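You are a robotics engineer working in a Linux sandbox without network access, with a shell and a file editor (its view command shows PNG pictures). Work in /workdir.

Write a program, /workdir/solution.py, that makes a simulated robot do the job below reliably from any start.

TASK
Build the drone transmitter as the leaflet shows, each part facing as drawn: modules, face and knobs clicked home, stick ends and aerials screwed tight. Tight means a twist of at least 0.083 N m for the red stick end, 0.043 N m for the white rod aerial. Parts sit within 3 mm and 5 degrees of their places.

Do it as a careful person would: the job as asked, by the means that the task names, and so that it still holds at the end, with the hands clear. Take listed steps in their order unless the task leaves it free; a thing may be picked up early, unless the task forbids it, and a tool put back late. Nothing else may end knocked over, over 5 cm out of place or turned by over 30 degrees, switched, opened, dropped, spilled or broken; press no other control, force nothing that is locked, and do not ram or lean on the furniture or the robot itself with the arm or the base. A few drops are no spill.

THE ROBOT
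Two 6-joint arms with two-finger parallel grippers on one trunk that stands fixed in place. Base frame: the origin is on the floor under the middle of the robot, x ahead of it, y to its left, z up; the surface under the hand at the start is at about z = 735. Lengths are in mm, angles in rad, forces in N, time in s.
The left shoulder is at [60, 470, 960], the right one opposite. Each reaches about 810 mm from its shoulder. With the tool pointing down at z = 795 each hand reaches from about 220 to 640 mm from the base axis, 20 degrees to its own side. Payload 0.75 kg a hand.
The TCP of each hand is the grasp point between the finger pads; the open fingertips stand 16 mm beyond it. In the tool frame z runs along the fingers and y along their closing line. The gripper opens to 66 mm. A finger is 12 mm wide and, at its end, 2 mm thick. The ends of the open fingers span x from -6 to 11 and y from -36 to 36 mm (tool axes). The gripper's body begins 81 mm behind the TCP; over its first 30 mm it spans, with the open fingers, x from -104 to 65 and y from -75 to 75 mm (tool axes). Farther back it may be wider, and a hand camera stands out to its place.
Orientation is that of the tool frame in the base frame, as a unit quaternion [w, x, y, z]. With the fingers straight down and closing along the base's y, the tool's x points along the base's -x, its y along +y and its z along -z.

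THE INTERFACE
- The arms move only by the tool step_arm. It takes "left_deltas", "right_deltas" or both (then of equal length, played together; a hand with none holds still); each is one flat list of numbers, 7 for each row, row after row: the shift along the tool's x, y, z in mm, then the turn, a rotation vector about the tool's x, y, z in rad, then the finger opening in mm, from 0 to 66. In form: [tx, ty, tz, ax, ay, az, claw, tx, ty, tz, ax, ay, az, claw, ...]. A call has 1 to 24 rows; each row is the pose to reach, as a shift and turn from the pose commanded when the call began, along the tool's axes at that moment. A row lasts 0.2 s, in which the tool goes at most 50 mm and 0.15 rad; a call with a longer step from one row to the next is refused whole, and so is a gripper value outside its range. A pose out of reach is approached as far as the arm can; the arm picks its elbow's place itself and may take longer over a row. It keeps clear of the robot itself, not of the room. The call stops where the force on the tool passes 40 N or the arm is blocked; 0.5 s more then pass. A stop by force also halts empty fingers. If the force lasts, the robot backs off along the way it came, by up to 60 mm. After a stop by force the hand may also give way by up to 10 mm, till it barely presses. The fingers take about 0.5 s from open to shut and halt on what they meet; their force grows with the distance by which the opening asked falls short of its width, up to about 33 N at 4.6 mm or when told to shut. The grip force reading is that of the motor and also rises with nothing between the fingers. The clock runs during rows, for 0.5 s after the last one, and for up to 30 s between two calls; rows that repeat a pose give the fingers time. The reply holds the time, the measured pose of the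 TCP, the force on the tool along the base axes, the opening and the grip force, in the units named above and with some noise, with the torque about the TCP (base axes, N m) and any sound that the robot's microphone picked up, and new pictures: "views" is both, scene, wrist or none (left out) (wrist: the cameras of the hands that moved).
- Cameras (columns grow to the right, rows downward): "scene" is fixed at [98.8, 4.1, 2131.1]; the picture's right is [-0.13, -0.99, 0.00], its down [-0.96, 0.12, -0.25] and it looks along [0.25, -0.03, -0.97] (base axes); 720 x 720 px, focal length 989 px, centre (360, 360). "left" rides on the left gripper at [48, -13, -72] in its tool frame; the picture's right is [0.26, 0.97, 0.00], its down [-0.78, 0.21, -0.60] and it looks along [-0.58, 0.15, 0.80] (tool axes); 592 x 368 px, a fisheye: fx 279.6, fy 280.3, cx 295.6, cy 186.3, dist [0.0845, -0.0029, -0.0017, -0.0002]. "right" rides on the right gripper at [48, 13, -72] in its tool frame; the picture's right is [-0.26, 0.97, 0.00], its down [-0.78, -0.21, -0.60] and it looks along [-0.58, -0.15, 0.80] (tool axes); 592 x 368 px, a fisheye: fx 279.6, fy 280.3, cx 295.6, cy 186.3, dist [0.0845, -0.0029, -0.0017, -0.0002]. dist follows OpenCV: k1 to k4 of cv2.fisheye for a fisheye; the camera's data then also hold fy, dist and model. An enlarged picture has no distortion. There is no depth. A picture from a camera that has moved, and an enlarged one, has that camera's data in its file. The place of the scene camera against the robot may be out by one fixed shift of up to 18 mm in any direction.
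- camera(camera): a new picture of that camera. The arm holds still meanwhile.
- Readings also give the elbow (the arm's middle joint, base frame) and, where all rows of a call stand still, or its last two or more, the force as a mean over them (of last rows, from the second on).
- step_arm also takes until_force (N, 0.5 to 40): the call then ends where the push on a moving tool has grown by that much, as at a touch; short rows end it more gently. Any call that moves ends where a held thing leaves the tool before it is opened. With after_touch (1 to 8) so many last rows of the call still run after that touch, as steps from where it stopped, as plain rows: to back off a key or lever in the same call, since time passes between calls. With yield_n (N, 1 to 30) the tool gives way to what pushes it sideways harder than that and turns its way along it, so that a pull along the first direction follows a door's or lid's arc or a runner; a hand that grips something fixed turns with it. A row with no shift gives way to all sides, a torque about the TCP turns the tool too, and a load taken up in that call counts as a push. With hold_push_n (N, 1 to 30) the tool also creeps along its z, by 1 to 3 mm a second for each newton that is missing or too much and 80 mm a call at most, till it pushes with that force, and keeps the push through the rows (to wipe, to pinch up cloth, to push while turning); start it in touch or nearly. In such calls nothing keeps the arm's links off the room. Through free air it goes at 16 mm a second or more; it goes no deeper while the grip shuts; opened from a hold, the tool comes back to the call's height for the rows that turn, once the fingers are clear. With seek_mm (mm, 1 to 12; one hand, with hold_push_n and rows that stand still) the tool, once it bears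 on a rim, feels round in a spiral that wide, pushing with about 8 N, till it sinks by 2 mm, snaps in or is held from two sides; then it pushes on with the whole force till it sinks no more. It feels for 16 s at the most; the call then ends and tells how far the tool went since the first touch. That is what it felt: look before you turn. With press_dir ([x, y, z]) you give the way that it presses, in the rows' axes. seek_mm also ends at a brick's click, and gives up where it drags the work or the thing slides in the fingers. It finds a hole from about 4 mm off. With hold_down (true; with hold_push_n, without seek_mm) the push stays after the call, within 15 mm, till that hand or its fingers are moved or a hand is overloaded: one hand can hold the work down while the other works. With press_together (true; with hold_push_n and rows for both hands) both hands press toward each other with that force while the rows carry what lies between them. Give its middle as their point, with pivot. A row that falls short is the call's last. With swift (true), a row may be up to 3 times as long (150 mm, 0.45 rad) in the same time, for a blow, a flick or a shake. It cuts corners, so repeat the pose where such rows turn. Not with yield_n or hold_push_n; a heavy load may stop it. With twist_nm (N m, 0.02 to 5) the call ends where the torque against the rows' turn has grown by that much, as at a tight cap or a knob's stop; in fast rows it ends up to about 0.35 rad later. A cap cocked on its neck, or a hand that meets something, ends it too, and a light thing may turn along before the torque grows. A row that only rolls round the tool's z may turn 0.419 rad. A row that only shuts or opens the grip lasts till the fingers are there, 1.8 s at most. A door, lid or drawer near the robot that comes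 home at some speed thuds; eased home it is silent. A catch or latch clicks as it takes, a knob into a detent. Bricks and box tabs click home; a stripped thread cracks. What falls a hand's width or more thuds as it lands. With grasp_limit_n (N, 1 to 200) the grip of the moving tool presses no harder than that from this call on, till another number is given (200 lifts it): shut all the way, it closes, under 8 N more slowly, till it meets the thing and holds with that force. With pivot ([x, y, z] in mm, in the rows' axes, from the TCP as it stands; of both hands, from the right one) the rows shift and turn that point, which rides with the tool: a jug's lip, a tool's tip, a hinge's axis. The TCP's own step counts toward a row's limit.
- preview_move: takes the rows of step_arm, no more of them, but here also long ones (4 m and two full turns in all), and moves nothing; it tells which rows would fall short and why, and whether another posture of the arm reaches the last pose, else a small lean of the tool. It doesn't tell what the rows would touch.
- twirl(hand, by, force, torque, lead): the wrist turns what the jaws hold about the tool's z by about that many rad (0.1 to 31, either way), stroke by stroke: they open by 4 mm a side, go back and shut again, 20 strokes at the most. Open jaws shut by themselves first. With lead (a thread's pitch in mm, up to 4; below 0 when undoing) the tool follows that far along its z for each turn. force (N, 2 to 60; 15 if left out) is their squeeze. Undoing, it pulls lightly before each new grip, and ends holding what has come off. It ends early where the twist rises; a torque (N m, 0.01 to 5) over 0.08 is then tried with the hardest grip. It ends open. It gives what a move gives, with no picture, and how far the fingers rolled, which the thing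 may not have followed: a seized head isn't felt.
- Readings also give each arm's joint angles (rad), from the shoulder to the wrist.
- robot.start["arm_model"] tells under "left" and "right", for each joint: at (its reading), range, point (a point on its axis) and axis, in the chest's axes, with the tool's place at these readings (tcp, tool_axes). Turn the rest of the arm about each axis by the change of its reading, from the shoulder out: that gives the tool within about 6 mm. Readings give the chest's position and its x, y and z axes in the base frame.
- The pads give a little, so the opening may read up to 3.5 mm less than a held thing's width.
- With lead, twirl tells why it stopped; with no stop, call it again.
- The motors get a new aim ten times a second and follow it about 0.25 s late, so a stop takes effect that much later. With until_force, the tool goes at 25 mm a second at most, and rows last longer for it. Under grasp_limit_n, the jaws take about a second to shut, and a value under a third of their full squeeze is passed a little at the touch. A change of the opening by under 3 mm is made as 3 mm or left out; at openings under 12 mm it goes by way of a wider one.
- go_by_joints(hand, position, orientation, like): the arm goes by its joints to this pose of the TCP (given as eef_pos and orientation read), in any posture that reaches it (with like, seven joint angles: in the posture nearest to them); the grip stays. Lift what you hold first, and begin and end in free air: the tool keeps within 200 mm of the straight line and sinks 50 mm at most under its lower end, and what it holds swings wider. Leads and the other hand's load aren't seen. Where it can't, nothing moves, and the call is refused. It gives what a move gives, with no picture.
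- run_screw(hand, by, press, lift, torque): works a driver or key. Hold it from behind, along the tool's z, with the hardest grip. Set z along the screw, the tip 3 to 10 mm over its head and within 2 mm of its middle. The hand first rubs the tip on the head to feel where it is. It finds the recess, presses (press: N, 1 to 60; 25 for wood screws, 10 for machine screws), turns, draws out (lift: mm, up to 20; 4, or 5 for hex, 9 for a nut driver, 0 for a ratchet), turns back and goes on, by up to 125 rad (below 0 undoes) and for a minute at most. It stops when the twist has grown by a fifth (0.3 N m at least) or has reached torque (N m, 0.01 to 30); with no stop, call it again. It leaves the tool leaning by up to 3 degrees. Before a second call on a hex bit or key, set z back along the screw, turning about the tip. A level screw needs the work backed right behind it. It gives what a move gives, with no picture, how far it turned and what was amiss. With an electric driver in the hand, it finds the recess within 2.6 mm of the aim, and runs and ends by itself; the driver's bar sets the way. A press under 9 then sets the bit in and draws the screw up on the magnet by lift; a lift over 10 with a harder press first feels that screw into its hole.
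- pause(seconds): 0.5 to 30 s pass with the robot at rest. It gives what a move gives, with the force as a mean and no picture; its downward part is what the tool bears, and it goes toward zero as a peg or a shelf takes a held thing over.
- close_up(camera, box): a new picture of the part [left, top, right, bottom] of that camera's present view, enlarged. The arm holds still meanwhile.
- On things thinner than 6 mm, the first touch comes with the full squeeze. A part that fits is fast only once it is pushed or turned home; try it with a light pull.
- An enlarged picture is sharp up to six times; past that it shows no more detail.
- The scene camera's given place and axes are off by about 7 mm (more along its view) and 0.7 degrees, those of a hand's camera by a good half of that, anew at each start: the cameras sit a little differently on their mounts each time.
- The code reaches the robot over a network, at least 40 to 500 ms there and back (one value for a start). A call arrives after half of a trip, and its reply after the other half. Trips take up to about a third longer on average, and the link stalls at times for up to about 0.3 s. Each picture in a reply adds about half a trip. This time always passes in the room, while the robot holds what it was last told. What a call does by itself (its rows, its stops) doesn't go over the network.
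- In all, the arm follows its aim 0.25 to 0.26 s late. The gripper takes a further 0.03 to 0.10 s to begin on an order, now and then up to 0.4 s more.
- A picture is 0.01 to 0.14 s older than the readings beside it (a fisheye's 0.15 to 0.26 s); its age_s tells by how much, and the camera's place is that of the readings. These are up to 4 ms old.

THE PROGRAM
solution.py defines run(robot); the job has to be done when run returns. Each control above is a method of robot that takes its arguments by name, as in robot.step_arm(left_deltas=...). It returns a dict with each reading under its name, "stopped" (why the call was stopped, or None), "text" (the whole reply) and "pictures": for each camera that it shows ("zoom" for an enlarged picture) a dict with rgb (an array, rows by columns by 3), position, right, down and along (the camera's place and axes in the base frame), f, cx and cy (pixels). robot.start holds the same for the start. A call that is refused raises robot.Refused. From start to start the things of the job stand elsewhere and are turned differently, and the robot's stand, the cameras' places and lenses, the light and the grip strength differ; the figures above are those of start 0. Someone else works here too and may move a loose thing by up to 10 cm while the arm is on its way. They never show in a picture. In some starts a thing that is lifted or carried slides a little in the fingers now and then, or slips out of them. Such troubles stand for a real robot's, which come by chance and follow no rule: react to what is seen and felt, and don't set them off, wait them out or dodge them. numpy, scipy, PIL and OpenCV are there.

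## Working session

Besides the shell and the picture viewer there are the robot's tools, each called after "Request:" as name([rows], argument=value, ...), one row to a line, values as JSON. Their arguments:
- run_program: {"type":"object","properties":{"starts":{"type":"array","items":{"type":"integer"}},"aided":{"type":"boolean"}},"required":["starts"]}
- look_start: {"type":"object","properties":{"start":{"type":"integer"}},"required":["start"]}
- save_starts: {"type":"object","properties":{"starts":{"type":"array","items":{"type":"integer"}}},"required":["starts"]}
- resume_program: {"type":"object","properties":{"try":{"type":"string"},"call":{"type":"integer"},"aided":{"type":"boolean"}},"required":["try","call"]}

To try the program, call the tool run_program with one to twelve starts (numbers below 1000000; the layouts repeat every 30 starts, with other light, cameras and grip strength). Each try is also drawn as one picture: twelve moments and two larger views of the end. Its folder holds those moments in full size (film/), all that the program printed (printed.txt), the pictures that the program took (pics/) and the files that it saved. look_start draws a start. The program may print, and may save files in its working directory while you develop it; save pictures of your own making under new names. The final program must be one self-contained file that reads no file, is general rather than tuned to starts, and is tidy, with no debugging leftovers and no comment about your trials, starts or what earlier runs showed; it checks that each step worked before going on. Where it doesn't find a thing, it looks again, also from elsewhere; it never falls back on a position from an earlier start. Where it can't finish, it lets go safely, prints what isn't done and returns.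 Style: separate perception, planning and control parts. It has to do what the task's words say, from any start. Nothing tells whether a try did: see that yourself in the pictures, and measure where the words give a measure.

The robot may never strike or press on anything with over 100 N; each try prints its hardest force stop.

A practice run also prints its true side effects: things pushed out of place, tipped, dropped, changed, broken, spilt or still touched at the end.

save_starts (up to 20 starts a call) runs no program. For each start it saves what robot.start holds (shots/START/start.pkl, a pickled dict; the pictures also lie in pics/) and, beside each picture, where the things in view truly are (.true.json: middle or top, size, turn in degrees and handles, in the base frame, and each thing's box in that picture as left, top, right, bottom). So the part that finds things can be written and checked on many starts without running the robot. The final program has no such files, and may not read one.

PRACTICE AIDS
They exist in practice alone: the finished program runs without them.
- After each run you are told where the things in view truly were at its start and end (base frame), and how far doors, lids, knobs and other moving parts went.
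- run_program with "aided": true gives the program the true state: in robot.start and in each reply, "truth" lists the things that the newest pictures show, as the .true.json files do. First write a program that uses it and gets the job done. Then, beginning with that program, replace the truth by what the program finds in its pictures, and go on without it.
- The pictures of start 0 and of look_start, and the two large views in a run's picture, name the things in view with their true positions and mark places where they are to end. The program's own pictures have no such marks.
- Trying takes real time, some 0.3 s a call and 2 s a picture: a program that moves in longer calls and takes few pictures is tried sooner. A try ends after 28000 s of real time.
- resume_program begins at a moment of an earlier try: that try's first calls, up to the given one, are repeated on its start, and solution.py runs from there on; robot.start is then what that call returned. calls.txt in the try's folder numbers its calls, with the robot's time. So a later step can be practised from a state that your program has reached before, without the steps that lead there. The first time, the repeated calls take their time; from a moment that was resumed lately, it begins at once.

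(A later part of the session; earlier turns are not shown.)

```bash
cd /workdir && cat src/60_plan.py src/62_grasps.py src/47_identify.py
```

```text
# =============================================================================
# Planning: room for the hand, postures, ways
# =============================================================================

TOOL_DOWN = np.diag([-1.0, 1.0, -1.0])
LONGEST_SPAN = 599.0
JOINT_MARGIN = np.array([0.1, 0.035, 0.1, 0.1, 0.1, 0.15])
MOST_LEAN = 55 * DEG
CARRY_HEIGHT = 66.0


def hand_points():
    """Points all over the shut hand and the track of its tips, and the side to which each moves as it opens."""
    body = join(box(30, 75, -111, -81, "finger"), box(14, 25, -111, -62, "finger").at(52),
                box(52, 30, -111, -83, "finger").at(-52), box(61, 30, -150, -111, "finger").at(-61),
                box(40, 45, -230, -111, "finger")).surface(30)
    fine, coarse = FINGERS[1].surface(4), FINGERS[1].surface(12)
    track = [(x, 0, z) for x in (-1, 3, 8) for z in range(-40, 16, 10)]
    finger = np.r_[fine[fine[:, 2] > 4], coarse[coarse[:, 2] <= 4], track]
    return np.r_[finger, finger * (1, -1, 1), body], np.repeat([1, -1, 0], [len(finger), len(finger), len(body)])


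HAND_POINTS, HAND_SIDES = hand_points()


def hand_at(tools, openings):
    """The hand's points for poses (n, 4, 4) of the tool and openings of the fingers."""
    points = HAND_POINTS + np.multiply.outer(np.outer(openings, HAND_SIDES) / 2, EY)
    return points @ tools[:, :3, :3].transpose(0, 2, 1) + tools[:, None, :3, 3]


class Terrain:
    """The height of some things over a square of the table."""

    def __init__(self, things, middle, half=170, cell=1.0):
        self.low, self.cell = middle[:2] - half, cell
        self.heights = np.zeros((int(2 * half / cell),) * 2, np.float32)
        meshes = [thing.mesh for thing in things if np.abs(thing.middle - middle)[:2].max() < half + 115]
        quads = np.concatenate([mesh.quads[mesh.normals[:, 2] > 0.01] for mesh in meshes] + [np.zeros((0, 4, 3))])
        tops = quads[..., 2].max(1) - TABLE_Z
        corners = np.round(8 * ((quads[..., :2] - self.low) / cell - 0.5))[..., ::-1].astype(np.int32)
        for k in np.argsort(tops):
            cv2.fillConvexPoly(self.heights, np.ascontiguousarray(corners[k]), float(tops[k]), shift=3)

    def under(self, points, margin):
        """The greatest height within a margin beside each point."""
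        size = 2 * round(margin / self.cell) + 1
        heights = cv2.dilate(self.heights, cv2.getStructuringElement(cv2.MORPH_ELLIPSE, (size, size)))
        cells = np.floor((points[..., :2] - self.low) / self.cell).astype(int)
        inside = ((cells >= 0) & (cells < len(heights))).all(-1)
        return heights[cells[..., 0] * inside, cells[..., 1] * inside] * inside

    def touches(self, points, margin):
        """Whether any of each row of points comes within a margin of a thing."""
        heights = self.under(points, margin)
        return ((heights > 0) & (points[..., 2] - TABLE_Z < heights + min(margin, 2.5))).any(-1)

    def crowding(self, points):
        """A cost for each row of points: inf where they hit something, 0 with ample room."""
        steps = ((7, 0.2), (4, 0.8), (2, 3.0), (0.4, np.inf))
        return sum(np.where(self.touches(points, margin), cost, 0) for margin, cost in steps)


def lean_of(tools):
    return np.arccos(np.clip(-tools[..., 2, 2], -1, 1))


def strain(arm, tools):
    """How awkward the arm's posture is at true poses (..., 4, 4) of its tool; inf out of reach."""
    q = arm.calibration.true_joints(tools)
    chain = arm.chain
    span = np.sqrt(chain.upper ** 2 + chain.fore ** 2 + 2 * chain.upper * chain.fore * np.cos(q[..., 2] - chain.crook))
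    allowed = ((q > chain.low + JOINT_MARGIN) & (q < chain.high - JOINT_MARGIN)).all(-1) & (span < LONGEST_SPAN) & (span > 200)
    allowed &= (np.abs(q[..., 3]) < 1.5) & (q[..., 4] > 0.3)
    cost = (np.maximum(span - 540, 0) / 35) ** 2 + (np.maximum(280 - span, 0) / 60) ** 2
    cost += (np.maximum(0.75 - q[..., 4], 0) / 0.25) ** 2
    cost += (np.maximum(q[..., 1] - chain.high[1] + 0.15, 0) / 0.08) ** 2
    return np.where(allowed, cost + 0.3 * q[..., 3] ** 2 + (q[..., 5] / 2.8) ** 4, np.inf)


def viewpoint(arm, target, distance, facing=None):
    """A pose of the tool from which its camera sees a point from above, clear of the fingers, or None.

    facing is the level direction from the camera's side of the hand to the fingers, if it matters.
    """
    outward = np.arctan2(*(target - arm.chain.shoulder)[1::-1])
    yaws = outward + np.arange(-150, 151, 30) * DEG if facing is None else facing + np.arange(-20, 21, 20) * DEG
    sight = unit([-0.26, -0.07 * np.sign(arm.mount[1, 3]), 0.96])
    tools, costs = [], []
    for yaw, lean in itertools.product(yaws, np.arange(-10, 51, 5) * DEG):
        R = rot(heading(outward - np.pi / 2) * lean) @ rot(EZ * yaw) @ TOOL_DOWN
        tools.append(pose(target - R @ (distance * sight + arm.mount[:3, 3]), R))
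        costs.append((np.arccos(-(R @ sight)[2]) / (25 * DEG)) ** 2 + 0.3 * norm(rotvec(R @ arm.tool[:3, :3].T)))
    costs = costs + strain(arm, np.array(tools))
    return tools[np.argmin(costs)] if np.isfinite(costs.min()) else None


def backed(tool, height):
    """The tool drawn back along its fingers until it is so much higher."""
    moved = tool.copy()
    moved[..., :3, 3] += tool[..., :3, 2] * height / tool[..., 2:3, 2]
    return moved


def route(arm, goal, things):
    """Poses from the tool to a goal: straight up, across above everything on the way, straight down."""
    first, last = arm.calibration.true_joints(np.array([arm.tool, goal]))
    count = 2 + int(max(norm(goal[:3, 3] - arm.tool[:3, 3]) / 30, np.abs(last - first).max() / 0.2))
    tools = np.array([arm.calibration.true_tool(q) for q in np.linspace(first, last, count)])
    points = hand_at(tools, np.full(count, max(arm.gap, arm.opening)))
    if arm.load:
        points = np.concatenate([points, [apply(T @ arm.grasp, arm.load.kind.skin) for T in tools]], 1)
    terrain = Terrain(things, (tools[0, :3, 3] + tools[-1, :3, 3]) / 2, 600, 5.0)
    floor = np.maximum(terrain.under(points, 25) + 16, CARRY_HEIGHT)
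    lifts = np.maximum((TABLE_Z + floor - points[..., 2]).max(1), 0)
    lifts = np.max([np.roll(np.pad(lifts, 2), k)[2:-2] for k in range(-2, 3)], 0)
    return [shifted(T, EZ * lift) for T, lift in zip(tools, lifts)] + [goal]


# =============================================================================
# Planning: how to take a part, and where to put it
# =============================================================================

RELEASE_ROOM = 7.0  # how much wider than a part the fingers open to let go of it


@dataclass
class Holds:
    """Ways to grip one thing: the tool in the thing's frame, widths, openings on the way there, and costs."""
    tools: np.ndarray
    widths: np.ndarray
    openings: np.ndarray
    costs: np.ndarray

    def __getitem__(self, index):
        return Holds(self.tools[index], self.widths[index], self.openings[index], self.costs[index])


def ways_to_take(arm, thing, things, most_lean=None, skews=(0.0,)):
    """The holds with which an arm can take a thing where it lies, the best first.

    With most_lean they are exact ones that lean no more; a skew turns the hand off the gripped faces.
    """
    tools, widths, costs = thing.kind.holds
    placed = thing.T @ tools
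    keep = (np.abs(placed[:, 2, 1]) < 0.13) & (lean_of(placed) < MOST_LEAN)
    if most_lean is not None:
        keep &= (lean_of(tools) < most_lean + 0.01) & (costs < ROUGH)
    index, skew, room = (x.ravel() for x in np.meshgrid(np.flatnonzero(keep), skews, (15, 8)))
    placed, widths = placed[index], widths[index]
    pinches = placed[:, :3, :3] @ PINCH + placed[:, :3, 3]
    placed[:, :3, :3] = about(2, skew) @ placed[:, :3, :3]
    placed[:, :3, 3] = pinches - placed[:, :3, :3] @ PINCH
    openings = np.minimum((widths + 12 * np.abs(np.sin(skew))) / np.cos(skew) + room, FULL_GAP)
    costs = costs[index] + 1.5 * (room < 10) + (lean_of(placed) / (35 * DEG)) ** 2 + 12 * np.abs(skew)

    points = hand_at(placed, openings)
    lifts = (TABLE_Z + np.maximum(Terrain([thing], thing.middle).under(points, 0) + 1, 1.5) - points[..., 2]).max(1)
    costs[lifts > 3.5] = np.inf
    placed[:, 2, 3] += np.maximum(lifts, 0)
    costs += np.maximum(strain(arm, placed), strain(arm, backed(placed, 70)))
    costs += Terrain([other for other in things if other is not thing], thing.middle).crowding(hand_at(placed, openings))
    return Holds(inverse(thing.T) @ placed, widths, openings, costs)[np.argsort(costs)[:np.isfinite(costs).sum()]]


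def leaving_costs(arm, tools, widths, terrain):
    """The cost of letting go of a part at poses (n, 4, 4) of the tool."""
    costs = strain(arm, tools)
    rounded = np.c_[np.round(tools[:, :3].reshape(-1, 12), 1), widths] + 0.0
    reached = np.flatnonzero(np.isfinite(costs))
    _, first, same = np.unique(rounded[reached], axis=0, return_index=True, return_inverse=True)
    points = hand_at(tools[reached[first]], np.minimum(widths[reached[first]] + RELEASE_ROOM, FULL_GAP))
    costs[reached] += terrain.crowding(points)[same.ravel()]
    return costs


def seating_costs(arm, kind, seat, tools, widths, things):
    """For each hold (rows) and each of the part's like turns (columns), the cost of seating it so."""
    placed = (seat @ kind.turns)[None] @ tools[:, None]
    costs = leaving_costs(arm, placed.reshape(-1, 4, 4), np.repeat(widths, len(kind.turns)), Terrain(things, seat[:3, 3]))
    return costs.reshape(placed.shape[:2]) + (lean_of(tools)[:, None] / (14 * DEG)) ** 2


def plan_fitting(arm, thing, seat, things):
    """The best hold with which an arm takes a thing straight to its seat, or None."""
    kind = thing.kind
    if not thing.upright:
        return None
    holds = ways_to_take(arm, thing, things, 0 if kind.twist else 46 * DEG)
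    if len(holds.costs) == 0:
        return None
    others = [other for other in things if other is not thing]
    holds.costs += seating_costs(arm, kind, seat, holds.tools, holds.widths, others).min(1)
    return holds[holds.costs.argmin()] if np.isfinite(holds.costs.min()) else None


@dataclass
class Move:
    """An arm is to take a thing with a hold and leave it at a pose."""
    cost: float
    arm: object
    thing: Thing
    hold: Holds
    goal: np.ndarray


def any_ways_to_take(arm, thing, things):
    holds = ways_to_take(arm, thing, things)
    if len(holds.costs) and holds.costs[0] < 4:
        return holds
    return ways_to_take(arm, thing, things, skews=np.arange(-30, 31, 15) * DEG)


def free_spots(scene, thing, things, shoulder):
    """Places with room for a thing, and what they cost the arm at a shoulder that has to take it from there."""
    spots, room = scene.cells[::4, ::4].reshape(-1, 2), scene.room(things)[::4, ::4].ravel() - thing.kind.radius
    distance = norm(spots - shoulder[:2])
    costs = np.minimum((np.maximum(distance - 520, 0) / 35) ** 2, 6 + distance / 200)
    costs += (np.maximum(330 - distance, 0) / 50) ** 2 + (22 / np.maximum(room, 1)) ** 2
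    costs += norm(spots - thing.middle[:2]) / 400
    return spots[room > 12], costs[room > 12]


def clear_of_table(resting, tools, widths, least):
    """Which holds of a resting thing have level fingers and a hand that stays so high above the table."""
    tools = resting @ tools
    clear = (np.abs(tools[:, 2, 1]) < 0.13) & (lean_of(tools) < MOST_LEAN)
    clear[clear] = hand_at(tools[clear], widths[clear])[..., 2].min(1) > TABLE_Z + least
    return clear


def best_holds_at(arm, goals, tools, openings, costs, terrain):
    """For each goal of a thing, which hold suits an arm best there, and its cost."""
    placed = goals[:, None] @ tools
    costs = costs + np.maximum(strain(arm, placed), strain(arm, backed(placed, 70)))
    rows, best = np.arange(len(goals)), costs.argmin(1)
    return best, costs[rows, best] + terrain.crowding(hand_at(placed[rows, best], openings[best]))


def righting_costs(arm, kind, resting, goals, terrain):
    """What it will cost an arm to stand a thing up that is left at each of these goals."""
    if resting[2, 2] > 0.5:
        return 0.0
    tools, widths, _ = kind.holds
    both = clear_of_table(resting, tools, widths, -2) & clear_of_table(kind.resting(EZ, np.eye(3)), tools, widths, 1)
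    if not both.any():
        return 25.0
    return 9 + np.minimum(best_holds_at(arm, goals, tools[both], widths[both] + 15, 0, terrain)[1], 9)


def plan_ferry(arms, fitter, thing, scene, keep_free=()):
    """The best move that brings a thing nearer to standing upright within easy reach of the fitting arm."""
    kind, moves = thing.kind, []
    others = scene.besides(thing)
    terrain = Terrain(others, np.array([450.0, 0, TABLE_Z]), 750, 3.0)
    spots, spot_costs = free_spots(scene, thing, others + list(keep_free), fitter.chain.shoulder)
    for arm in arms:
        holds = any_ways_to_take(arm, thing, scene.things)
        beyond = np.maximum(norm(spots - arm.chain.shoulder[:2]) - 600, 0)
        chosen = np.argsort(spot_costs + (beyond / 60) ** 2)
        chosen = np.r_[chosen[:16], chosen[16:160:9]]
        for rest, _ in kind.rests:
            resting = kind.resting(np.zeros(3), rest)
            usable = holds[np.flatnonzero(clear_of_table(resting, holds.tools, holds.widths, 1))[:24]]
            if len(usable.costs) == 0 or len(chosen) == 0:
                continue
            goals = np.array([flat_pose(*spot, 0, k * np.pi / 6) @ resting for spot in spots[chosen] for k in range(12)])
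            turning = 1 - ((goals[:, None] @ usable.tools)[..., :3, 0] * (thing.T @ usable.tools)[:, :3, 0]).sum(-1)
            best, costs = best_holds_at(arm, goals, usable.tools, usable.openings, usable.costs + 0.3 * turning, terrain)
            costs += np.repeat(spot_costs[chosen], 12) + righting_costs(fitter, kind, resting, goals, terrain)
            moves.append(Move(costs.min(), arm, thing, usable[best[costs.argmin()]], goals[costs.argmin()]))
    return min((move for move in moves if np.isfinite(move.cost)), key=lambda move: move.cost, default=None)


def in_the_way(arms, thing, things):
    """A loose neighbour without which a thing could be taken, or None."""
    for other in sorted(things, key=lambda other: norm(other.middle - thing.middle))[1:5]:
        rest = [each for each in things if each is not other]
        if other.kind in LEAFLET_ORDER and any(len(any_ways_to_take(arm, thing, rest).costs) for arm in arms):
            return other
    return None


BASE_CORNERS = np.array([(-85, -70, 0), (85, -70, 0), (85, 70, 0), (51, 91, 0), (-51, 91, 0), (-85, 70, 0)])
SEAT_POINTS = np.array([seat[:3, 3] for kind in LEAFLET_ORDER for seat in kind.seats])


def slide(start, goals, fraction):
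    """Poses on the way along the table from a start to goals (..., 4, 4)."""
    turns = wrap(np.arctan2(goals[..., 1, 0], goals[..., 0, 0]) - yaw_of(start))
    between = goals.copy()
    between[..., :3, :3] = about(2, yaw_of(start) + fraction * turns)
    between[..., :3, 3] = start[:3, 3] + fraction * (goals[..., :3, 3] - start[:3, 3])
    return between


def gaps_to_base(sites, thing):
    """The distance of a thing from the base's outline at each of many sites."""
    kind = thing.kind
    points = apply(thing.T, kind.hull[::1 + len(kind.hull) // 24])[:, :2] if kind.radius > 35 else thing.middle[None, :2]
    local = (points - sites[:, None, :2, 3]) @ sites[:, :2, :2]
    body, lugs = (norm(np.maximum(np.abs(local - middle) - half, 0)).min(1)
                  for middle, half in (((0, 0), (63, 48)), ((0, 40), (29, 29))))
    return np.minimum(body, lugs) - 22 - (0 if kind.radius > 35 else kind.radius)


def site_costs(sites, scene, shoulder):
    """How badly the base stands at each site for the fitting arm."""
    seats, corners = (points @ sites[:, :3, :3].transpose(0, 2, 1) + sites[:, None, :3, 3]
                      for points in (SEAT_POINTS, BASE_CORNERS))
    distances = norm(seats[..., :2] - shoulder[:2])
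    costs = np.maximum(distances.max(1) - 525, 0) / 7 + np.maximum(distances.max(1) - 570, 0) / 2
    costs += np.maximum(290 - distances.min(1), 0) / 10 + np.maximum(sites[:, 1, 3] + 170, 0) / 40
    return costs + 50 * (scene.at(scene.room([]), corners) < 14).any(1)


def plan_site(arms, fitter, scene):
    """A slide of the base to a better site and the things that have to make way for it, or None."""
    base = scene.base
    others = scene.besides(base)
    sites = np.array([base.T] + [flat_pose(x, y, TABLE_Z, yaw_of(base.T) + k * 15 * DEG)
                                 for x in range(300, 560, 15) for y in range(-360, 30, 15) for k in range(-4, 5)])
    costs = site_costs(sites, scene, fitter.chain.shoulder)
    way = [slide(base.T, sites, fraction) for fraction in np.linspace(0.1, 1, 8)]
    blocks = []
    for thing in others:
        gaps = np.array([gaps_to_base(step, thing) for step in way])
        present = gaps_to_base(sites[:1], thing)[0]
        blocks.append((gaps.min(0) < min(10, present - 2)) | (gaps[-1] < min(16, present - 2)))
        costs[blocks[-1]] += np.inf if thing.kind in (HOLDER, AERIAL) else 1.2 + thing.kind.radius / 40
        costs += np.maximum(45 - gaps[-1], 0) / 12 * (thing.kind is AERIAL)
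    costs[1:] += 2 + norm(sites[1:, :3, 3] - base.T[:3, 3]) / 150 + 0.7 * norm(sites[1:, :3, 0] - base.T[:3, 0])
    best, made_way = Move(costs[0], None, base, None, base.T), []
    for arm in arms:
        holds = ways_to_take(arm, base, [base])[:40]
        hopeful = np.flatnonzero(costs < best.cost)
        at_goal = 0.4 * (holds.costs + strain(arm, sites[hopeful, None] @ holds.tools)).min(1, initial=np.inf)
        order = np.argsort(costs[hopeful] + at_goal)[:60]
        for k, least in zip(hopeful[order], (costs[hopeful] + at_goal)[order]):
            if least >= best.cost:
                break
            blockers = [thing for thing, block in zip(others, blocks) if block[k]]
            terrain = Terrain([thing for thing in others if thing not in blockers],
                              (base.middle + sites[k, :3, 3]) / 2, 400, 2.0)
            tools = np.array([base.T] + [step[k] for step in way[1::2]])[:, None] @ holds.tools
            points = np.concatenate([hand_at(step, holds.openings) for step in tools], 1)
            totals = costs[k] + 0.4 * (holds.costs + strain(arm, tools).max(0)) + terrain.crowding(points)
            if totals.min() < best.cost:
                best, made_way = Move(totals.min(), arm, base, holds[totals.argmin()], sites[k]), blockers
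    return (best, made_way) if best.arm else None


def clearance(thing, tool, opening):
    """How far above its gripping pose the tool has to stay for the fingertips to clear a thing, with some to spare."""
    tips = hand_at(tool[None], [opening])[0]
    tips = tips[HAND_POINTS[:, 2] > FINGERTIP - 1]
    return max((Terrain([thing], thing.middle).under(tips, 12) + TABLE_Z - tips[:, 2]).max(), 0) + 6


def squared(grasp, hold):
    """A thing's pose in the tool's frame once the shutting fingers have centred it and turned it to their faces."""
    closing = grasp[:3, :3] @ hold[:3, 1]
    R = rot(turn_between(closing, EY)) @ grasp[:3, :3]
    spot = apply(hold, PINCH)
    return pose(apply(grasp, spot) * (1, 0, 1) - R @ spot, R)


def in_fingers(tool, grasp, kind, slack):
    """The estimate for a held thing, which may have slid along the pads and turned between them."""
    T = tool @ grasp
    estimate = within(T, [slack, 0.3, slack], [0.012, 0.02 * slack, 0.012], tool)
    lever = carried(apply(tool, PINCH), T[:3, 3])
    spin = np.eye(6)
    spin[3:, 3:] -= np.outer(T[:3, 2], T[:3, 2]) * (not kind.period)
    return Estimate(T, spin @ lever @ estimate.cov @ lever.T @ spin + 1e-9 * np.eye(6))


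def laid_flat(T, like):
    """A pose at the place and yaw of one and at the height and tilt of another."""
    turn = rotvec(T @ inverse(like))[2]
    return pose((*T[:2, 3], like[2, 3]), rot(EZ * turn) @ like[:3, :3])


def footprint(view, kind, T):
    """The area that a thing covers in a view, as measured on the table."""
    return cv2.contourArea(cv2.convexHull(
        view.on_plane(view.project(apply(T, kind.hull)), TABLE_Z + 10)[:, :2].astype(np.float32)))


def on_table(T, shift, yaw, tilt=0.004):
    """The estimate for a thing that rests on something level."""
    return within(T, [shift, shift, 0.8], [tilt, tilt, yaw])


def best_turns(swatch, kind, rest, period, middle):
    """The few yaws of a resting thing that suit the colours best: (merit, kind, pose) each."""
    yaws = np.arange(0, max(period, 0.1), 15 * DEG)
    found = [swatch.best_shift(kind.mesh, kind.resting(middle, rot(EZ * yaw) @ rest)) for yaw in yaws]
    chosen = []
    for k in np.argsort([-merit for merit, _ in found]):
        if len(chosen) < 4 and all(abs(wrap(yaws[k] - yaws[other], period)) > 0.4 for other in chosen):
            chosen.append(k)
    return [(found[k][0], kind, found[k][1]) for k in chosen]


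def identify(view, blob, kinds, others=(), any_rest=False):
    """The thing that best explains a blob in an enlarged view, or None."""
    outward = blob.corners - blob.middle
    swatch = Swatch(view, blob.middle + unit(outward) * np.maximum(1.15 * norm(outward) + 6, 40)[:, None], others)
    pixel, guesses = view.project(blob.middle)[None], []
    for kind in kinds:
        for rest, period in kind.rests if any_rest else kind.rests[:1]:
            middle = view.on_plane(pixel, apply(kind.resting(blob.middle, rest), kind.middle)[2])[0]
            if 0.12 < blob.area / footprint(view, kind, kind.resting(middle, rest)) < 4:
                guesses += best_turns(swatch, kind, rest, period, middle)
    guesses.sort(key=lambda guess: -guess[0])
    results = [judge(swatch, kind, on_table(T, 1.5 + kind.radius / 25, 0.12 * has_yaw(kind, T)), others)
               for merit, kind, T in guesses[:6] if merit > 0.7 * guesses[0][0] > 0]
    return max(results, key=lambda result: result[0], default=(0, None))[1]


def has_yaw(kind, T):
    return bool(kind.period) or abs(T[2, 2]) < 0.5


def judge(swatch, kind, prior, others):
    """Fits a kind of thing to a view: the merit of the fit, and the thing if edges and colours bear it out."""
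    found = fit(swatch.view, kind.mesh, prior, others)
    merit, pixels = swatch.merit(kind.mesh, found.T)
    log('  judge', kind.name, 'gain %.2f support %.2f' % (merit / max(pixels, 1), found.support), 'moved', difference(found.T, prior.T), level=2)  # DEV
    keep('judge', swatch.view, kind, prior, found, others)  # DEV
    if merit < 0.35 * max(pixels, 20) or found.support < 0.3:
        return 0.0, None
    return merit * (0.2 + found.support), Thing(kind, found.T)


def refind(view, thing, others, shift):
    """The thing's pose if it is still about where it was, or None. One on its side may lie end for end."""
    kind, middle = thing.kind, pose(thing.middle)
    swatch = Swatch(view, thing.middle + 1.15 * (apply(thing.T, kind.hull) - thing.middle), others)
    starts = [thing.T]
    if not kind.period and has_yaw(kind, thing.T):
        starts.append(middle @ flat_pose(0, 0, 0, np.pi) @ inverse(middle) @ thing.T)
    yaw = min(0.1, shift / kind.radius) * has_yaw(kind, thing.T)
    found = max((judge(swatch, kind, on_table(T, shift, yaw), others) for T in starts), key=lambda result: result[0])[1]
    return found.T if found else None


def has_gone(view, thing):
    """Whether a view shows bare mat where a thing should be."""
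    points = thing.middle + 0.6 * (apply(thing.T, thing.kind.skin) - thing.middle)
    pixels = view.project(points)
    seen = view.inside(pixels, 2) & (view.local(points)[:, 2] > 20) & np.isinf(cast(view.hand.quads, view.rays(pixels))[0])
    if seen.mean() < 0.6 or norm(view.local(thing.middle)) > 550:
        return False
    return sample(view.mat.astype(np.uint8), pixels[seen][None]).mean() > 0.8
```

```bash
cd /workdir && cat dev/harness.py dev/build.py dev/lib.py; ls runs; ls runs/016_start1 | head -30; grep -n CHECKPOINT runs/016_start1/log.txt
```

```text
import pickle, io, time, os, traceback, json
CONFIG = json.load(open('/workdir/dev/config.json'))
_out = open('log.txt', 'w'); _keep = open('keep.pkl', 'wb'); CALLS = [0]; _last = {}
_NAMES = {k.name: k for k in KINDS + [FULL_HOLDER]}
def _fmt(x):
    if isinstance(x, np.ndarray):
        if x.shape == (6,): return '[%.1f %.1f %.1f | %.1f %.1f %.1f]' % (*x[:3], *(x[3:] / DEG))
        return '[' + ' '.join('%.1f' % v for v in x.ravel()) + ']'
    if isinstance(x, tuple): return ' '.join(map(_fmt, x))
    if isinstance(x, float): return '%.2f' % x
    return str(x)
def log(*a, level=0):
    print(level, CALLS[0], *map(_fmt, a), file=_out, flush=True)
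def keep(tag, view, what, prior, found, others):
    if CONFIG.get('keep', True):
        f32 = lambda m: dict(quads=m.quads.astype(np.float32), material=m.material.astype(np.uint8))
        what = what.name
        pickle.dump(dict(tag=tag, call=_last['pic'], T=view.T, mat=view.usual_mat, hand=view.hand.quads.astype(np.float32), what=what,
                         prior=(prior.T, prior.cov), found=(found.T, found.cov, found.support),
                         seats=list(SEATS), things=[(t.kind.name, t.T) for t in _last['job'].scene.things]), _keep); _keep.flush()
class _P(pickle.Pickler):
    def persistent_id(self, o):
        if isinstance(o, Kind) and o is _NAMES[o.name]: return o.name
        if isinstance(o, Proxy): return 'robot'
        if isinstance(o, type) and o.__name__ in globals() and o is globals()[o.__name__] and o.__module__ == Job.__module__: return 'class ' + o.__name__
class _U(pickle.Unpickler):
    def persistent_load(self, n): return _last['robot'] if n == 'robot' else globals()[n[6:]] if n.startswith('class ') else _NAMES[n]
def checkpoint(job):
    _P(open('ck_%d.pkl' % CALLS[0], 'wb')).dump(job); log('CHECKPOINT', 't %.0f' % _last.get('t', 0), 'cpu %.0f' % time.process_time())
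    if CONFIG.get('stop') and len(job.scene.fitted) >= CONFIG['stop']: raise Stuck('dev stop')
class Proxy:
    def __init__(self, robot): self._r = robot; self.start = robot.start; self.Refused = robot.Refused
    def __getattr__(self, name):
        def call(**kw):
            r = getattr(self._r, name)(**kw); CALLS[0] += 1; _last['t'] = r.get('time_s', _last.get('t'))
            if name == 'close_up': _last['pic'] = CALLS[0]
            else:
                extra = [l for l in r['text'].splitlines() if not l.startswith(('left', 'right', 'time_s', 'chest', 'stopped'))]
                if extra or r['stopped']: log('REPLY', name, r['stopped'], extra)
            return r
        return call
_Job = Job
SEATS = []; _join = Scene.join_to_base
def _j(self, thing, seat): SEATS.append((thing.kind.name, seat)); self.seats_dev = list(SEATS); _join(self, thing, seat)
Scene.join_to_base = _j
def _make(robot):
    if CONFIG.get('resume'):
        job = _U(open('/workdir/runs/%s/ck_%d.pkl' % tuple(CONFIG['resume']), 'rb')).load(); CALLS[0] = CONFIG['resume'][1]
    else: job = _Job(robot)
    _last['job'] = job; SEATS[:] = getattr(job.scene, 'seats_dev', [])
    return job
def run(robot):
    _last['robot'] = robot = Proxy(robot); job = _make(robot)
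    try:
        (experiment if 'experiment' in globals() else main)(job)
    except Exception as e: log('EXC', traceback.format_exc()); print(repr(e))
    log('END', 't %.0f' % _last.get('t', 0), 'cpu %.0f' % time.process_time())
def main(job):
    try: job.build(); print('built')
    except Stuck as e: log('STUCK', e); print('stuck', e)
import sys,glob,json,re
# usage: build.py [--final] [--resume RUN CALL] [--stop N] [experiment.py]
a=sys.argv[1:]; s=''.join(open(f).read() for f in sorted(glob.glob('/workdir/src/*.py'))); cfg={}
if '--final' in a: s=''.join(l for l in s.splitlines(True) if not l.rstrip().endswith('# DEV'))
else:
    if '--resume' in a: i=a.index('--resume'); cfg['resume']=[a[i+1],int(a[i+2])]
    if '--stop' in a: cfg['stop']=int(a[a.index('--stop')+1])
    s+='\n\n'+open('/workdir/dev/harness.py').read().replace("json.load(open('/workdir/dev/config.json'))",repr(cfg))
    for x in a:
        if x.endswith('.py'): s+='\n\n'+open(x).read()
open('/workdir/solution.py','w').write(s); compile(s,'s','exec'); print(len(s.splitlines()),'lines',cfg)
import os,glob,pickle,json,time,sys
os.environ['OPENBLAS_NUM_THREADS']='1'
for _f in sorted(glob.glob('/workdir/src/*.py')): exec(compile(open(_f).read(),_f,'exec'))
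def log(*a,**k): pass
def keep(*a): pass
def checkpoint(*a): pass
np.set_printoptions(precision=2,suppress=True,linewidth=200)
sys.path.insert(0,'/workdir/dev'); from mont import mont
def load(p): return pickle.load(open(p,'rb'))
def start_of(s): return load(f'/workdir/shots/{s}/start.pkl')
def V(e):
    v=View(dict(rgb=e['rgb'],f=e['f'],cx=e['c'][0]+.5,cy=e['c'][1]+.5,position=e['T'][:3,3],right=e['T'][:3,0],down=e['T'][:3,1],along=e['T'][:3,2])); v.hand=fingers_mesh(e['gap']).moved(inverse(e['mount'])); return v
TN={'base':BASE,'face':FACE,'battery':BATTERY,'board':BOARD,'display':DISPLAY,'radio':RADIO,'motor':MOTOR,'toggle':TOGGLE,'stick unit':STICK,'knob':KNOB,'stick end':CAP,'aerial':AERIAL}
def truth_things(s):
    out=[]
    for t in json.load(open(glob.glob(f'/workdir/shots/{s%30}/pics/*scene.true.json')[0]))['things']:
        k=[v for n,v in TN.items() if n in t['name']][0]; c=t['centre']; T=flat_pose(c[0],c[1],735,t['yaw']*DEG)
        if k is BASE: T=T@pose((0,-10.5,0))
        if k is AERIAL: T[2,3]=745
        if k is CAP: T=CAP.resting(np.array(c),rot(EZ*(t['yaw']*DEG+np.pi))@CAP.rests[0][0])
        out.append(Thing(k,T))
    return out
def draw(v,mesh,T,size=400,pad=0.15,others=(),im=None):
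    o=Outline(v,mesh,T,others,count=1200)
    px=o.project(T)[0]
    if len(px)==0: return cv2.resize(v.rgb,(size,size))
    lo,hi=px.min(0),px.max(0); c=(lo+hi)/2; r=(hi-lo).max()*(0.5+pad); s=size/2/r
    im=cv2.warpAffine(v.rgb,np.array([[s,0,size/2-s*c[0]],[0,s,size/2-s*c[1]]]),(size,size),flags=cv2.INTER_CUBIC)
    im=(255*(im/255.)**0.8).astype(np.uint8)
    for p in (px-c)*s+size/2: cv2.circle(im,(int(p[0]*16),int(p[1]*16)),10,(255,0,255),-1,cv2.LINE_AA,4)
    return im
class FakeRobot:
    def __init__(self,s): self.start=start_of(s)
def fake_arms(s): r=FakeRobot(s); return {h:Arm(r,h) for h in ('right','left')}
def full_truth(s):
    T=truth_things(s); a=[t for t in T if t.kind is AERIAL][0]
    H=a.T@pose((22.5,0,-10)); T+=[Thing(HOLDER,H),Thing(AERIAL,H@HOLDER_SEATS[1])]
    return T
def fake_scene(s):
    sc=Scene(); sc.things=full_truth(s); sc.bare=(sc.cells[...,0]>min(t.middle[0] for t in sc.things)-35)&(abs(sc.cells[...,1])<650)&(sc.cells[...,0]<800); return sc
def plan_view(things,extra=(),size=400):
    im=np.full((size,size*3//2,3),255,np.uint8); k=size/700
    def px(p): return np.c_[size*.75-p[:,1]*k,(850-p[:,0])*k].astype(np.int32)
    for t,c in [(t,(90,90,90)) for t in things]+list(extra): cv2.polylines(im,[cv2.convexHull(px(apply(t.T,t.kind.hull)))],True,c,1,cv2.LINE_AA)
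    return im
NAMES={k.name:k for k in KINDS+[FULL_HOLDER]}
def keeps(run):
    f=open(f'/workdir/runs/{run}/keep.pkl','rb'); out=[]
    try:
        while True: e=pickle.load(f); e['run']=run; out.append(e)
    except Exception: return out
import functools
@functools.cache
def pic_files(run):
    files=sorted(glob.glob(f'/workdir/runs/{run}/pics/*_zoom.png'),key=lambda p:int(p.split('/')[-1].split('_')[0]))
    calls=[int(l.split()[0]) for l in open(f'/workdir/runs/{run}/calls.txt') if 'close_up' in l]
    return dict(zip(calls[::-1],files[::-1]))
def pic(run,call):
    p=pic_files(run)[call]; return cv2.imread(p)[...,::-1].copy(),json.load(open(p[:-3]+'json'))
def show(run,calls,cols=3,size=500):
    P=pic_files(run); calls=[max(c for c in P if c<=k) for k in calls]; mont([pic(run,c)[0] for c in calls],cols,size,labels=calls)
def KV(e,off=0):
    rgb,j=pic(e['run'],e['call']-off); T=e['T']
    v=View(dict(rgb=rgb,f=j.get('f',j.get('focal')),cx=j['cx'],cy=j['cy'],position=T[:3,3],right=T[:3,0],down=T[:3,1],along=T[:3,2]),e['mat'])
    v.hand=Mesh(e['hand'].astype(float),None,None,None,None); return v
def KK(name,e): return NAMES[name] if name!='base' else replace(BASE,mesh=join(BASE.mesh,*[NAMES[n].mesh.moved(T) for n,T in e['seats']]))
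def KM(e): return KK(e['what'],e).mesh
def KO(e):
    c=e['prior'][0][:3,3]; T=[(n,T) for n,T in e['things'] if norm(T[:2,3]-c[:2])<200]
    same=[x for x in T if x[0]==e['what']]; me=min(same,key=lambda x:norm(x[1][:3,3]-c)) if same else None
    return [KK(n,e).mesh.moved(t) for n,t in T if me is None or t is not me[1] or norm(t[:3,3]-c)>15]
def KD(e,size=400,pad=.15): return draw(KV(e),KM(e),e['found'][0],size,pad,KO(e))
001_start0
003_start0
004_start10
004_start11
004_start2
004_start3
005_start0
005_start5
005_start9
006_start0
006_start3
006_start5
007_start0
007_start5
008_start0
009_start1
010_start13
010_start2
010_start4
010_start6
010_start9
011_start1
012_start1
012_start6
013_start1
014_start1
015_start1
016_start1
calls.txt
ck_1001.pkl
ck_1040.pkl
ck_1087.pkl
ck_1130.pkl
ck_1171.pkl
ck_1214.pkl
ck_122.pkl
ck_162.pkl
ck_206.pkl
ck_246.pkl
ck_294.pkl
ck_347.pkl
ck_382.pkl
ck_436.pkl
ck_479.pkl
ck_526.pkl
ck_56.pkl
ck_568.pkl
ck_607.pkl
ck_652.pkl
ck_692.pkl
ck_742.pkl
ck_781.pkl
ck_830.pkl
ck_882.pkl
ck_927.pkl
ck_969.pkl
film
film.png
63:0 56 CHECKPOINT t 73 cpu 4
111:0 122 CHECKPOINT t 153 cpu 6
112:0 122 CHECKPOINT t 153 cpu 7
141:0 162 CHECKPOINT t 206 cpu 7
178:0 206 CHECKPOINT t 259 cpu 8
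208:0 246 CHECKPOINT t 309 cpu 9
247:0 294 CHECKPOINT t 370 cpu 9
294:0 347 CHECKPOINT t 424 cpu 10
318:0 382 CHECKPOINT t 470 cpu 11
366:0 436 CHECKPOINT t 534 cpu 11
400:0 479 CHECKPOINT t 584 cpu 12
437:0 526 CHECKPOINT t 639 cpu 13
470:0 568 CHECKPOINT t 689 cpu 14
501:0 607 CHECKPOINT t 730 cpu 14
538:0 652 CHECKPOINT t 779 cpu 15
567:0 692 CHECKPOINT t 830 cpu 16
610:0 742 CHECKPOINT t 888 cpu 17
639:0 781 CHECKPOINT t 937 cpu 18
679:0 830 CHECKPOINT t 1000 cpu 19
724:0 882 CHECKPOINT t 1056 cpu 20
762:0 927 CHECKPOINT t 1103 cpu 21
797:0 969 CHECKPOINT t 1145 cpu 21
823:0 1001 CHECKPOINT t 1183 cpu 22
854:0 1040 CHECKPOINT t 1230 cpu 23
894:0 1087 CHECKPOINT t 1500 cpu 23
926:0 1130 CHECKPOINT t 1559 cpu 24
959:0 1171 CHECKPOINT t 1793 cpu 25
993:0 1214 CHECKPOINT t 1853 cpu 26
```

```bash
cd /workdir && sed -n 854,1030p runs/016_start1/log.txt | awk '$1<=1' | cut -c1-230 | grep -v "load support\|base support\|locate" | head -90; ls runs/016_start1 | grep -v ck_
```

```text
0 1040 CHECKPOINT t 1230 cpu 23
0 1040 take right stick end [361.7 -59.3 743.1] lean 0 cost 0.0
1 1055   at grip [-0.7 -0.2 -0.0 | 0.4 0.1 -0.8]
1 1056   gap 11.4 of 12.3 [-1.4 -0.6 -0.8 | 0.4 0.2 -0.7]
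0 1059 insert stick end [-52.0 8.0 49.5] cost 0.0
1 1070   align [-0.3 0.5 -0.3 | 0.4 -0.2 -0.3]
1 1071   press f 0 height 11.7 miss [-0.2 -0.4 -11.7 | -0.2 0.0 0.0] F [0.3 1.6 3.3] gap 11.40
1 1072   press f 0 height 8.9 miss [-0.4 0.6 -8.9 | -0.0 0.1 0.2] F [1.3 0.2 3.2] gap 11.40
1 1073   press f 0 height 6.0 miss [-0.3 -0.5 -6.0 | -0.3 0.0 -0.5] F [-2.8 -1.6 2.7] gap 11.40
1 1074   press f 0 height 2.5 miss [-0.5 -0.1 -2.5 | 0.0 0.2 0.3] F [1.7 -0.2 0.5] gap 11.40
1 1075   press f 0 height 1.6 miss [-1.1 -0.4 -1.6 | -0.1 0.3 0.1] F [-0.9 -1.1 10.1] gap 11.40
1 1076   press f 6 height 1.4 miss [-1.2 -0.5 -1.4 | -0.3 0.3 0.2] F [-2.2 -3.6 11.9] gap 11.40
1 1077   press f 6 height 1.5 miss [-1.2 -0.4 -1.5 | -0.2 0.2 0.1] F [-1.7 -2.3 9.9] gap 11.40
0 1079 REPLY twirl None ['fingers rolled: 6.562', 'strokes: 5']
0 1079   twirl None [387.3 -252.1 795.1] 2.17 65.50
0 1080 REPLY twirl None ['fingers rolled: 7.889', 'strokes: 6']
0 1080   twirl None [387.3 -254.0 795.6] 2.88 66.00
0 1081 REPLY twirl None ['fingers rolled: 9.25', 'strokes: 4']
0 1081   twirl None [382.4 -260.8 796.9] 2.78 66.00
0 1087 inspect stick end support 0.54 0.47 [0.1 0.3 1.4 | 0.8 0.3 0.0]
0 1087 CHECKPOINT t 1500 cpu 23
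0 1089 take left stick end [376.0 40.0 740.6] lean 40 cost 3.8
1 1109   at grip [0.3 -0.6 -0.7 | 0.2 0.0 -1.0]
1 1110   gap 11.6 of 12.3 [-0.2 -0.3 -1.4 | 0.3 0.2 -1.1]
0 1113 leave stick end [362.5 -37.5 735.0] 1.00
1 1122   press f 0 height -0.3 miss [0.4 -1.0 0.3 | -0.1 -0.3 -0.2] F [-8.8 7.9 5.8] gap 11.60
1 1123   press f 0 height -0.1 miss [-0.6 0.8 0.1 | 0.4 0.1 -0.2] F [-6.4 9.1 7.7] gap 11.60
1 1124   press f 2 height -0.1 miss [-0.7 1.0 0.1 | 0.1 -0.2 -0.5] F [-5.8 4.5 8.7] gap 11.60
0 1130 CHECKPOINT t 1559 cpu 24
0 1132 take right stick end [363.4 -38.5 743.6] lean 0 cost 0.0
1 1142   at grip [0.3 -0.4 -0.4 | -0.4 -0.2 0.2]
1 1143   gap 11.6 of 12.3 [0.3 -0.5 -0.4 | -0.3 -0.1 0.2]
0 1146 insert stick end [52.0 8.0 49.5] cost 0.0
1 1154   align [0.3 0.3 1.3 | -0.5 0.6 -0.1]
1 1155   press f 0 height 10.4 miss [0.1 -0.5 -10.4 | -0.2 0.1 0.3] F [-7.4 -5.6 0.9] gap 11.40
1 1156   press f 0 height 7.3 miss [0.5 0.3 -7.3 | 0.1 -0.2 -0.0] F [-4.6 -3.9 2.3] gap 11.40
1 1157   press f 0 height 3.8 miss [-0.0 0.4 -3.8 | 0.0 0.0 -0.1] F [1.3 0.8 2.6] gap 11.40
1 1158   press f 0 height 2.0 miss [-0.9 -0.9 -2.0 | -0.3 0.3 0.4] F [-1.2 -1.0 4.9] gap 11.40
1 1159   press f 0 height 1.8 miss [-1.1 -0.8 -1.8 | -0.4 0.3 -0.1] F [-0.9 -0.3 5.0] gap 11.40
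1 1160   press f 6 height 1.6 miss [-1.1 -0.5 -1.6 | -0.2 0.4 -0.0] F [-3.7 -2.7 8.0] gap 11.40
1 1161   press f 6 height 1.5 miss [-1.0 -0.5 -1.5 | -0.2 0.3 0.1] F [-1.8 -2.1 8.8] gap 11.40
0 1163 REPLY twirl None ['fingers rolled: 9.093', 'strokes: 8']
0 1163   twirl None [466.7 -186.9 805.1] 2.87 19.60
0 1164 REPLY twirl None ['fingers rolled: 6.109', 'strokes: 6']
0 1164   twirl None [466.9 -187.2 805.0] 2.66 39.70
0 1165 REPLY twirl the twist at the wrist rose to the torque asked for ['fingers rolled: 9.844', 'strokes: 7']
0 1165   twirl the twist at the wrist rose to the torque asked for [466.4 -187.2 807.0] 2.16 19.70
0 1171 inspect stick end support 0.50 0.43 [-0.4 -0.1 -0.8 | -0.5 0.0 0.0]
0 1171 CHECKPOINT t 1793 cpu 25
0 1171 take right aerial [361.5 -411.5 793.3] lean 0 cost 0.2
1 1184   at grip [0.3 -0.6 -0.7 | -0.0 0.0 -0.1]
1 1185   gap 12.1 of 13.9 [0.4 -1.1 -0.7 | -0.2 0.0 0.0]
0 1188 insert aerial [-40.0 81.0 18.8] cost 0.0
1 1201   align [0.0 0.0 -0.7 | -0.0 -0.1 -0.0]
1 1202   press f 0 height 8.7 miss [-0.7 0.8 -8.7 | -0.1 0.3 0.2] F [-0.3 0.3 2.4] gap 12.10
1 1203   press f 0 height 4.7 miss [0.3 0.4 -4.7 | 0.0 -0.1 0.3] F [-6.2 -5.4 2.9] gap 12.10
1 1204   press f 0 height 3.9 miss [0.0 -0.8 -3.9 | -0.2 0.3 -0.0] F [-0.5 0.9 16.8] gap 12.20
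1 1205   press f 6 height 4.1 miss [-0.1 -0.6 -4.1 | -0.2 0.1 -0.2] F [-5.9 -5.6 11.8] gap 12.10
1 1206   press f 6 height 4.0 miss [-0.1 -0.6 -4.0 | -0.2 0.0 0.2] F [-1.9 -0.1 14.6] gap 12.10
0 1208 REPLY twirl the twist at the wrist rose to the torque asked for ['fingers rolled: 0.471', 'strokes: 2']
0 1208   twirl the twist at the wrist rose to the torque asked for [349.7 -189.9 812.7] 0.54 21.40
0 1214 inspect aerial support 0.55 0.53 [0.0 -0.4 4.8 | 0.3 -0.2 0.0]
0 1214 CHECKPOINT t 1853 cpu 26
0 1214 take right aerial [384.6 -372.9 793.3] lean 0 cost 0.1
1 1223   at grip [-0.0 -0.6 0.2 | -0.3 -0.7 -0.5]
1 1224   gap 12.0 of 13.9 [-0.4 -0.7 -0.5 | -0.3 -0.7 -0.6]
0 1227 insert aerial [40.0 81.0 18.8] cost 0.0
1 1242   align [-0.8 0.7 -0.8 | 0.2 -0.0 -0.4]
1 1244   align [0.0 0.8 -1.2 | 0.0 -0.0 0.0]
1 1245   press f 0 height 11.9 miss [-2.8 -1.9 -11.9 | -0.6 0.6 0.0] F [0.4 -0.4 2.4] gap 12.00
1 1246   press f 0 height 8.0 miss [-0.1 -0.7 -8.0 | -0.1 0.3 0.1] F [0.8 0.2 1.2] gap 12.00
1 1247   press f 0 height 4.1 miss [0.0 -1.4 -4.1 | -0.3 0.2 -0.1] F [-1.9 -1.6 2.3] gap 12.00
1 1248   press f 0 height 2.2 miss [-1.0 -1.4 -2.2 | -0.3 0.3 0.2] F [-1.8 -2.3 8.3] gap 12.00
1 1249   press f 0 height 2.1 miss [-1.1 -1.4 -2.1 | -0.2 0.4 -0.0] F [-3.3 -3.8 8.2] gap 12.00
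1 1250   press f 6 height 2.1 miss [-1.0 -1.4 -2.1 | -0.3 0.3 -0.2] F [-1.7 -1.7 11.1] gap 12.00
1 1251   press f 6 height 2.1 miss [-0.9 -1.3 -2.1 | -0.2 0.2 0.1] F [-0.1 -0.9 10.3] gap 12.00
0 1253 REPLY twirl the twist at the wrist rose to the torque asked for ['fingers rolled: 8.081', 'strokes: 7']
0 1253   twirl the twist at the wrist rose to the torque asked for [410.1 -137.8 808.4] 1.83 40.40
calls.txt
film
film.png
keep.pkl
log.txt
pics
printed.txt
solution.py
```

```bash
cd /workdir && cat runs/016_start1/printed.txt | tail -30 | cut -c1-400; grep -n "twirl" runs/016_start1/calls.txt | cut -c1-300
```

```text
built
1079:1079 1359.2 s twirl
1080:1080 1430.7 s twirl
1081:1081 1493.7 s twirl
1163:1163 1662.1 s twirl
1164:1164 1726.3 s twirl
1165:1165 1786.9 s twirl
1208:1208 1847.1 s twirl
1253:1253 1950.2 s twirl
```

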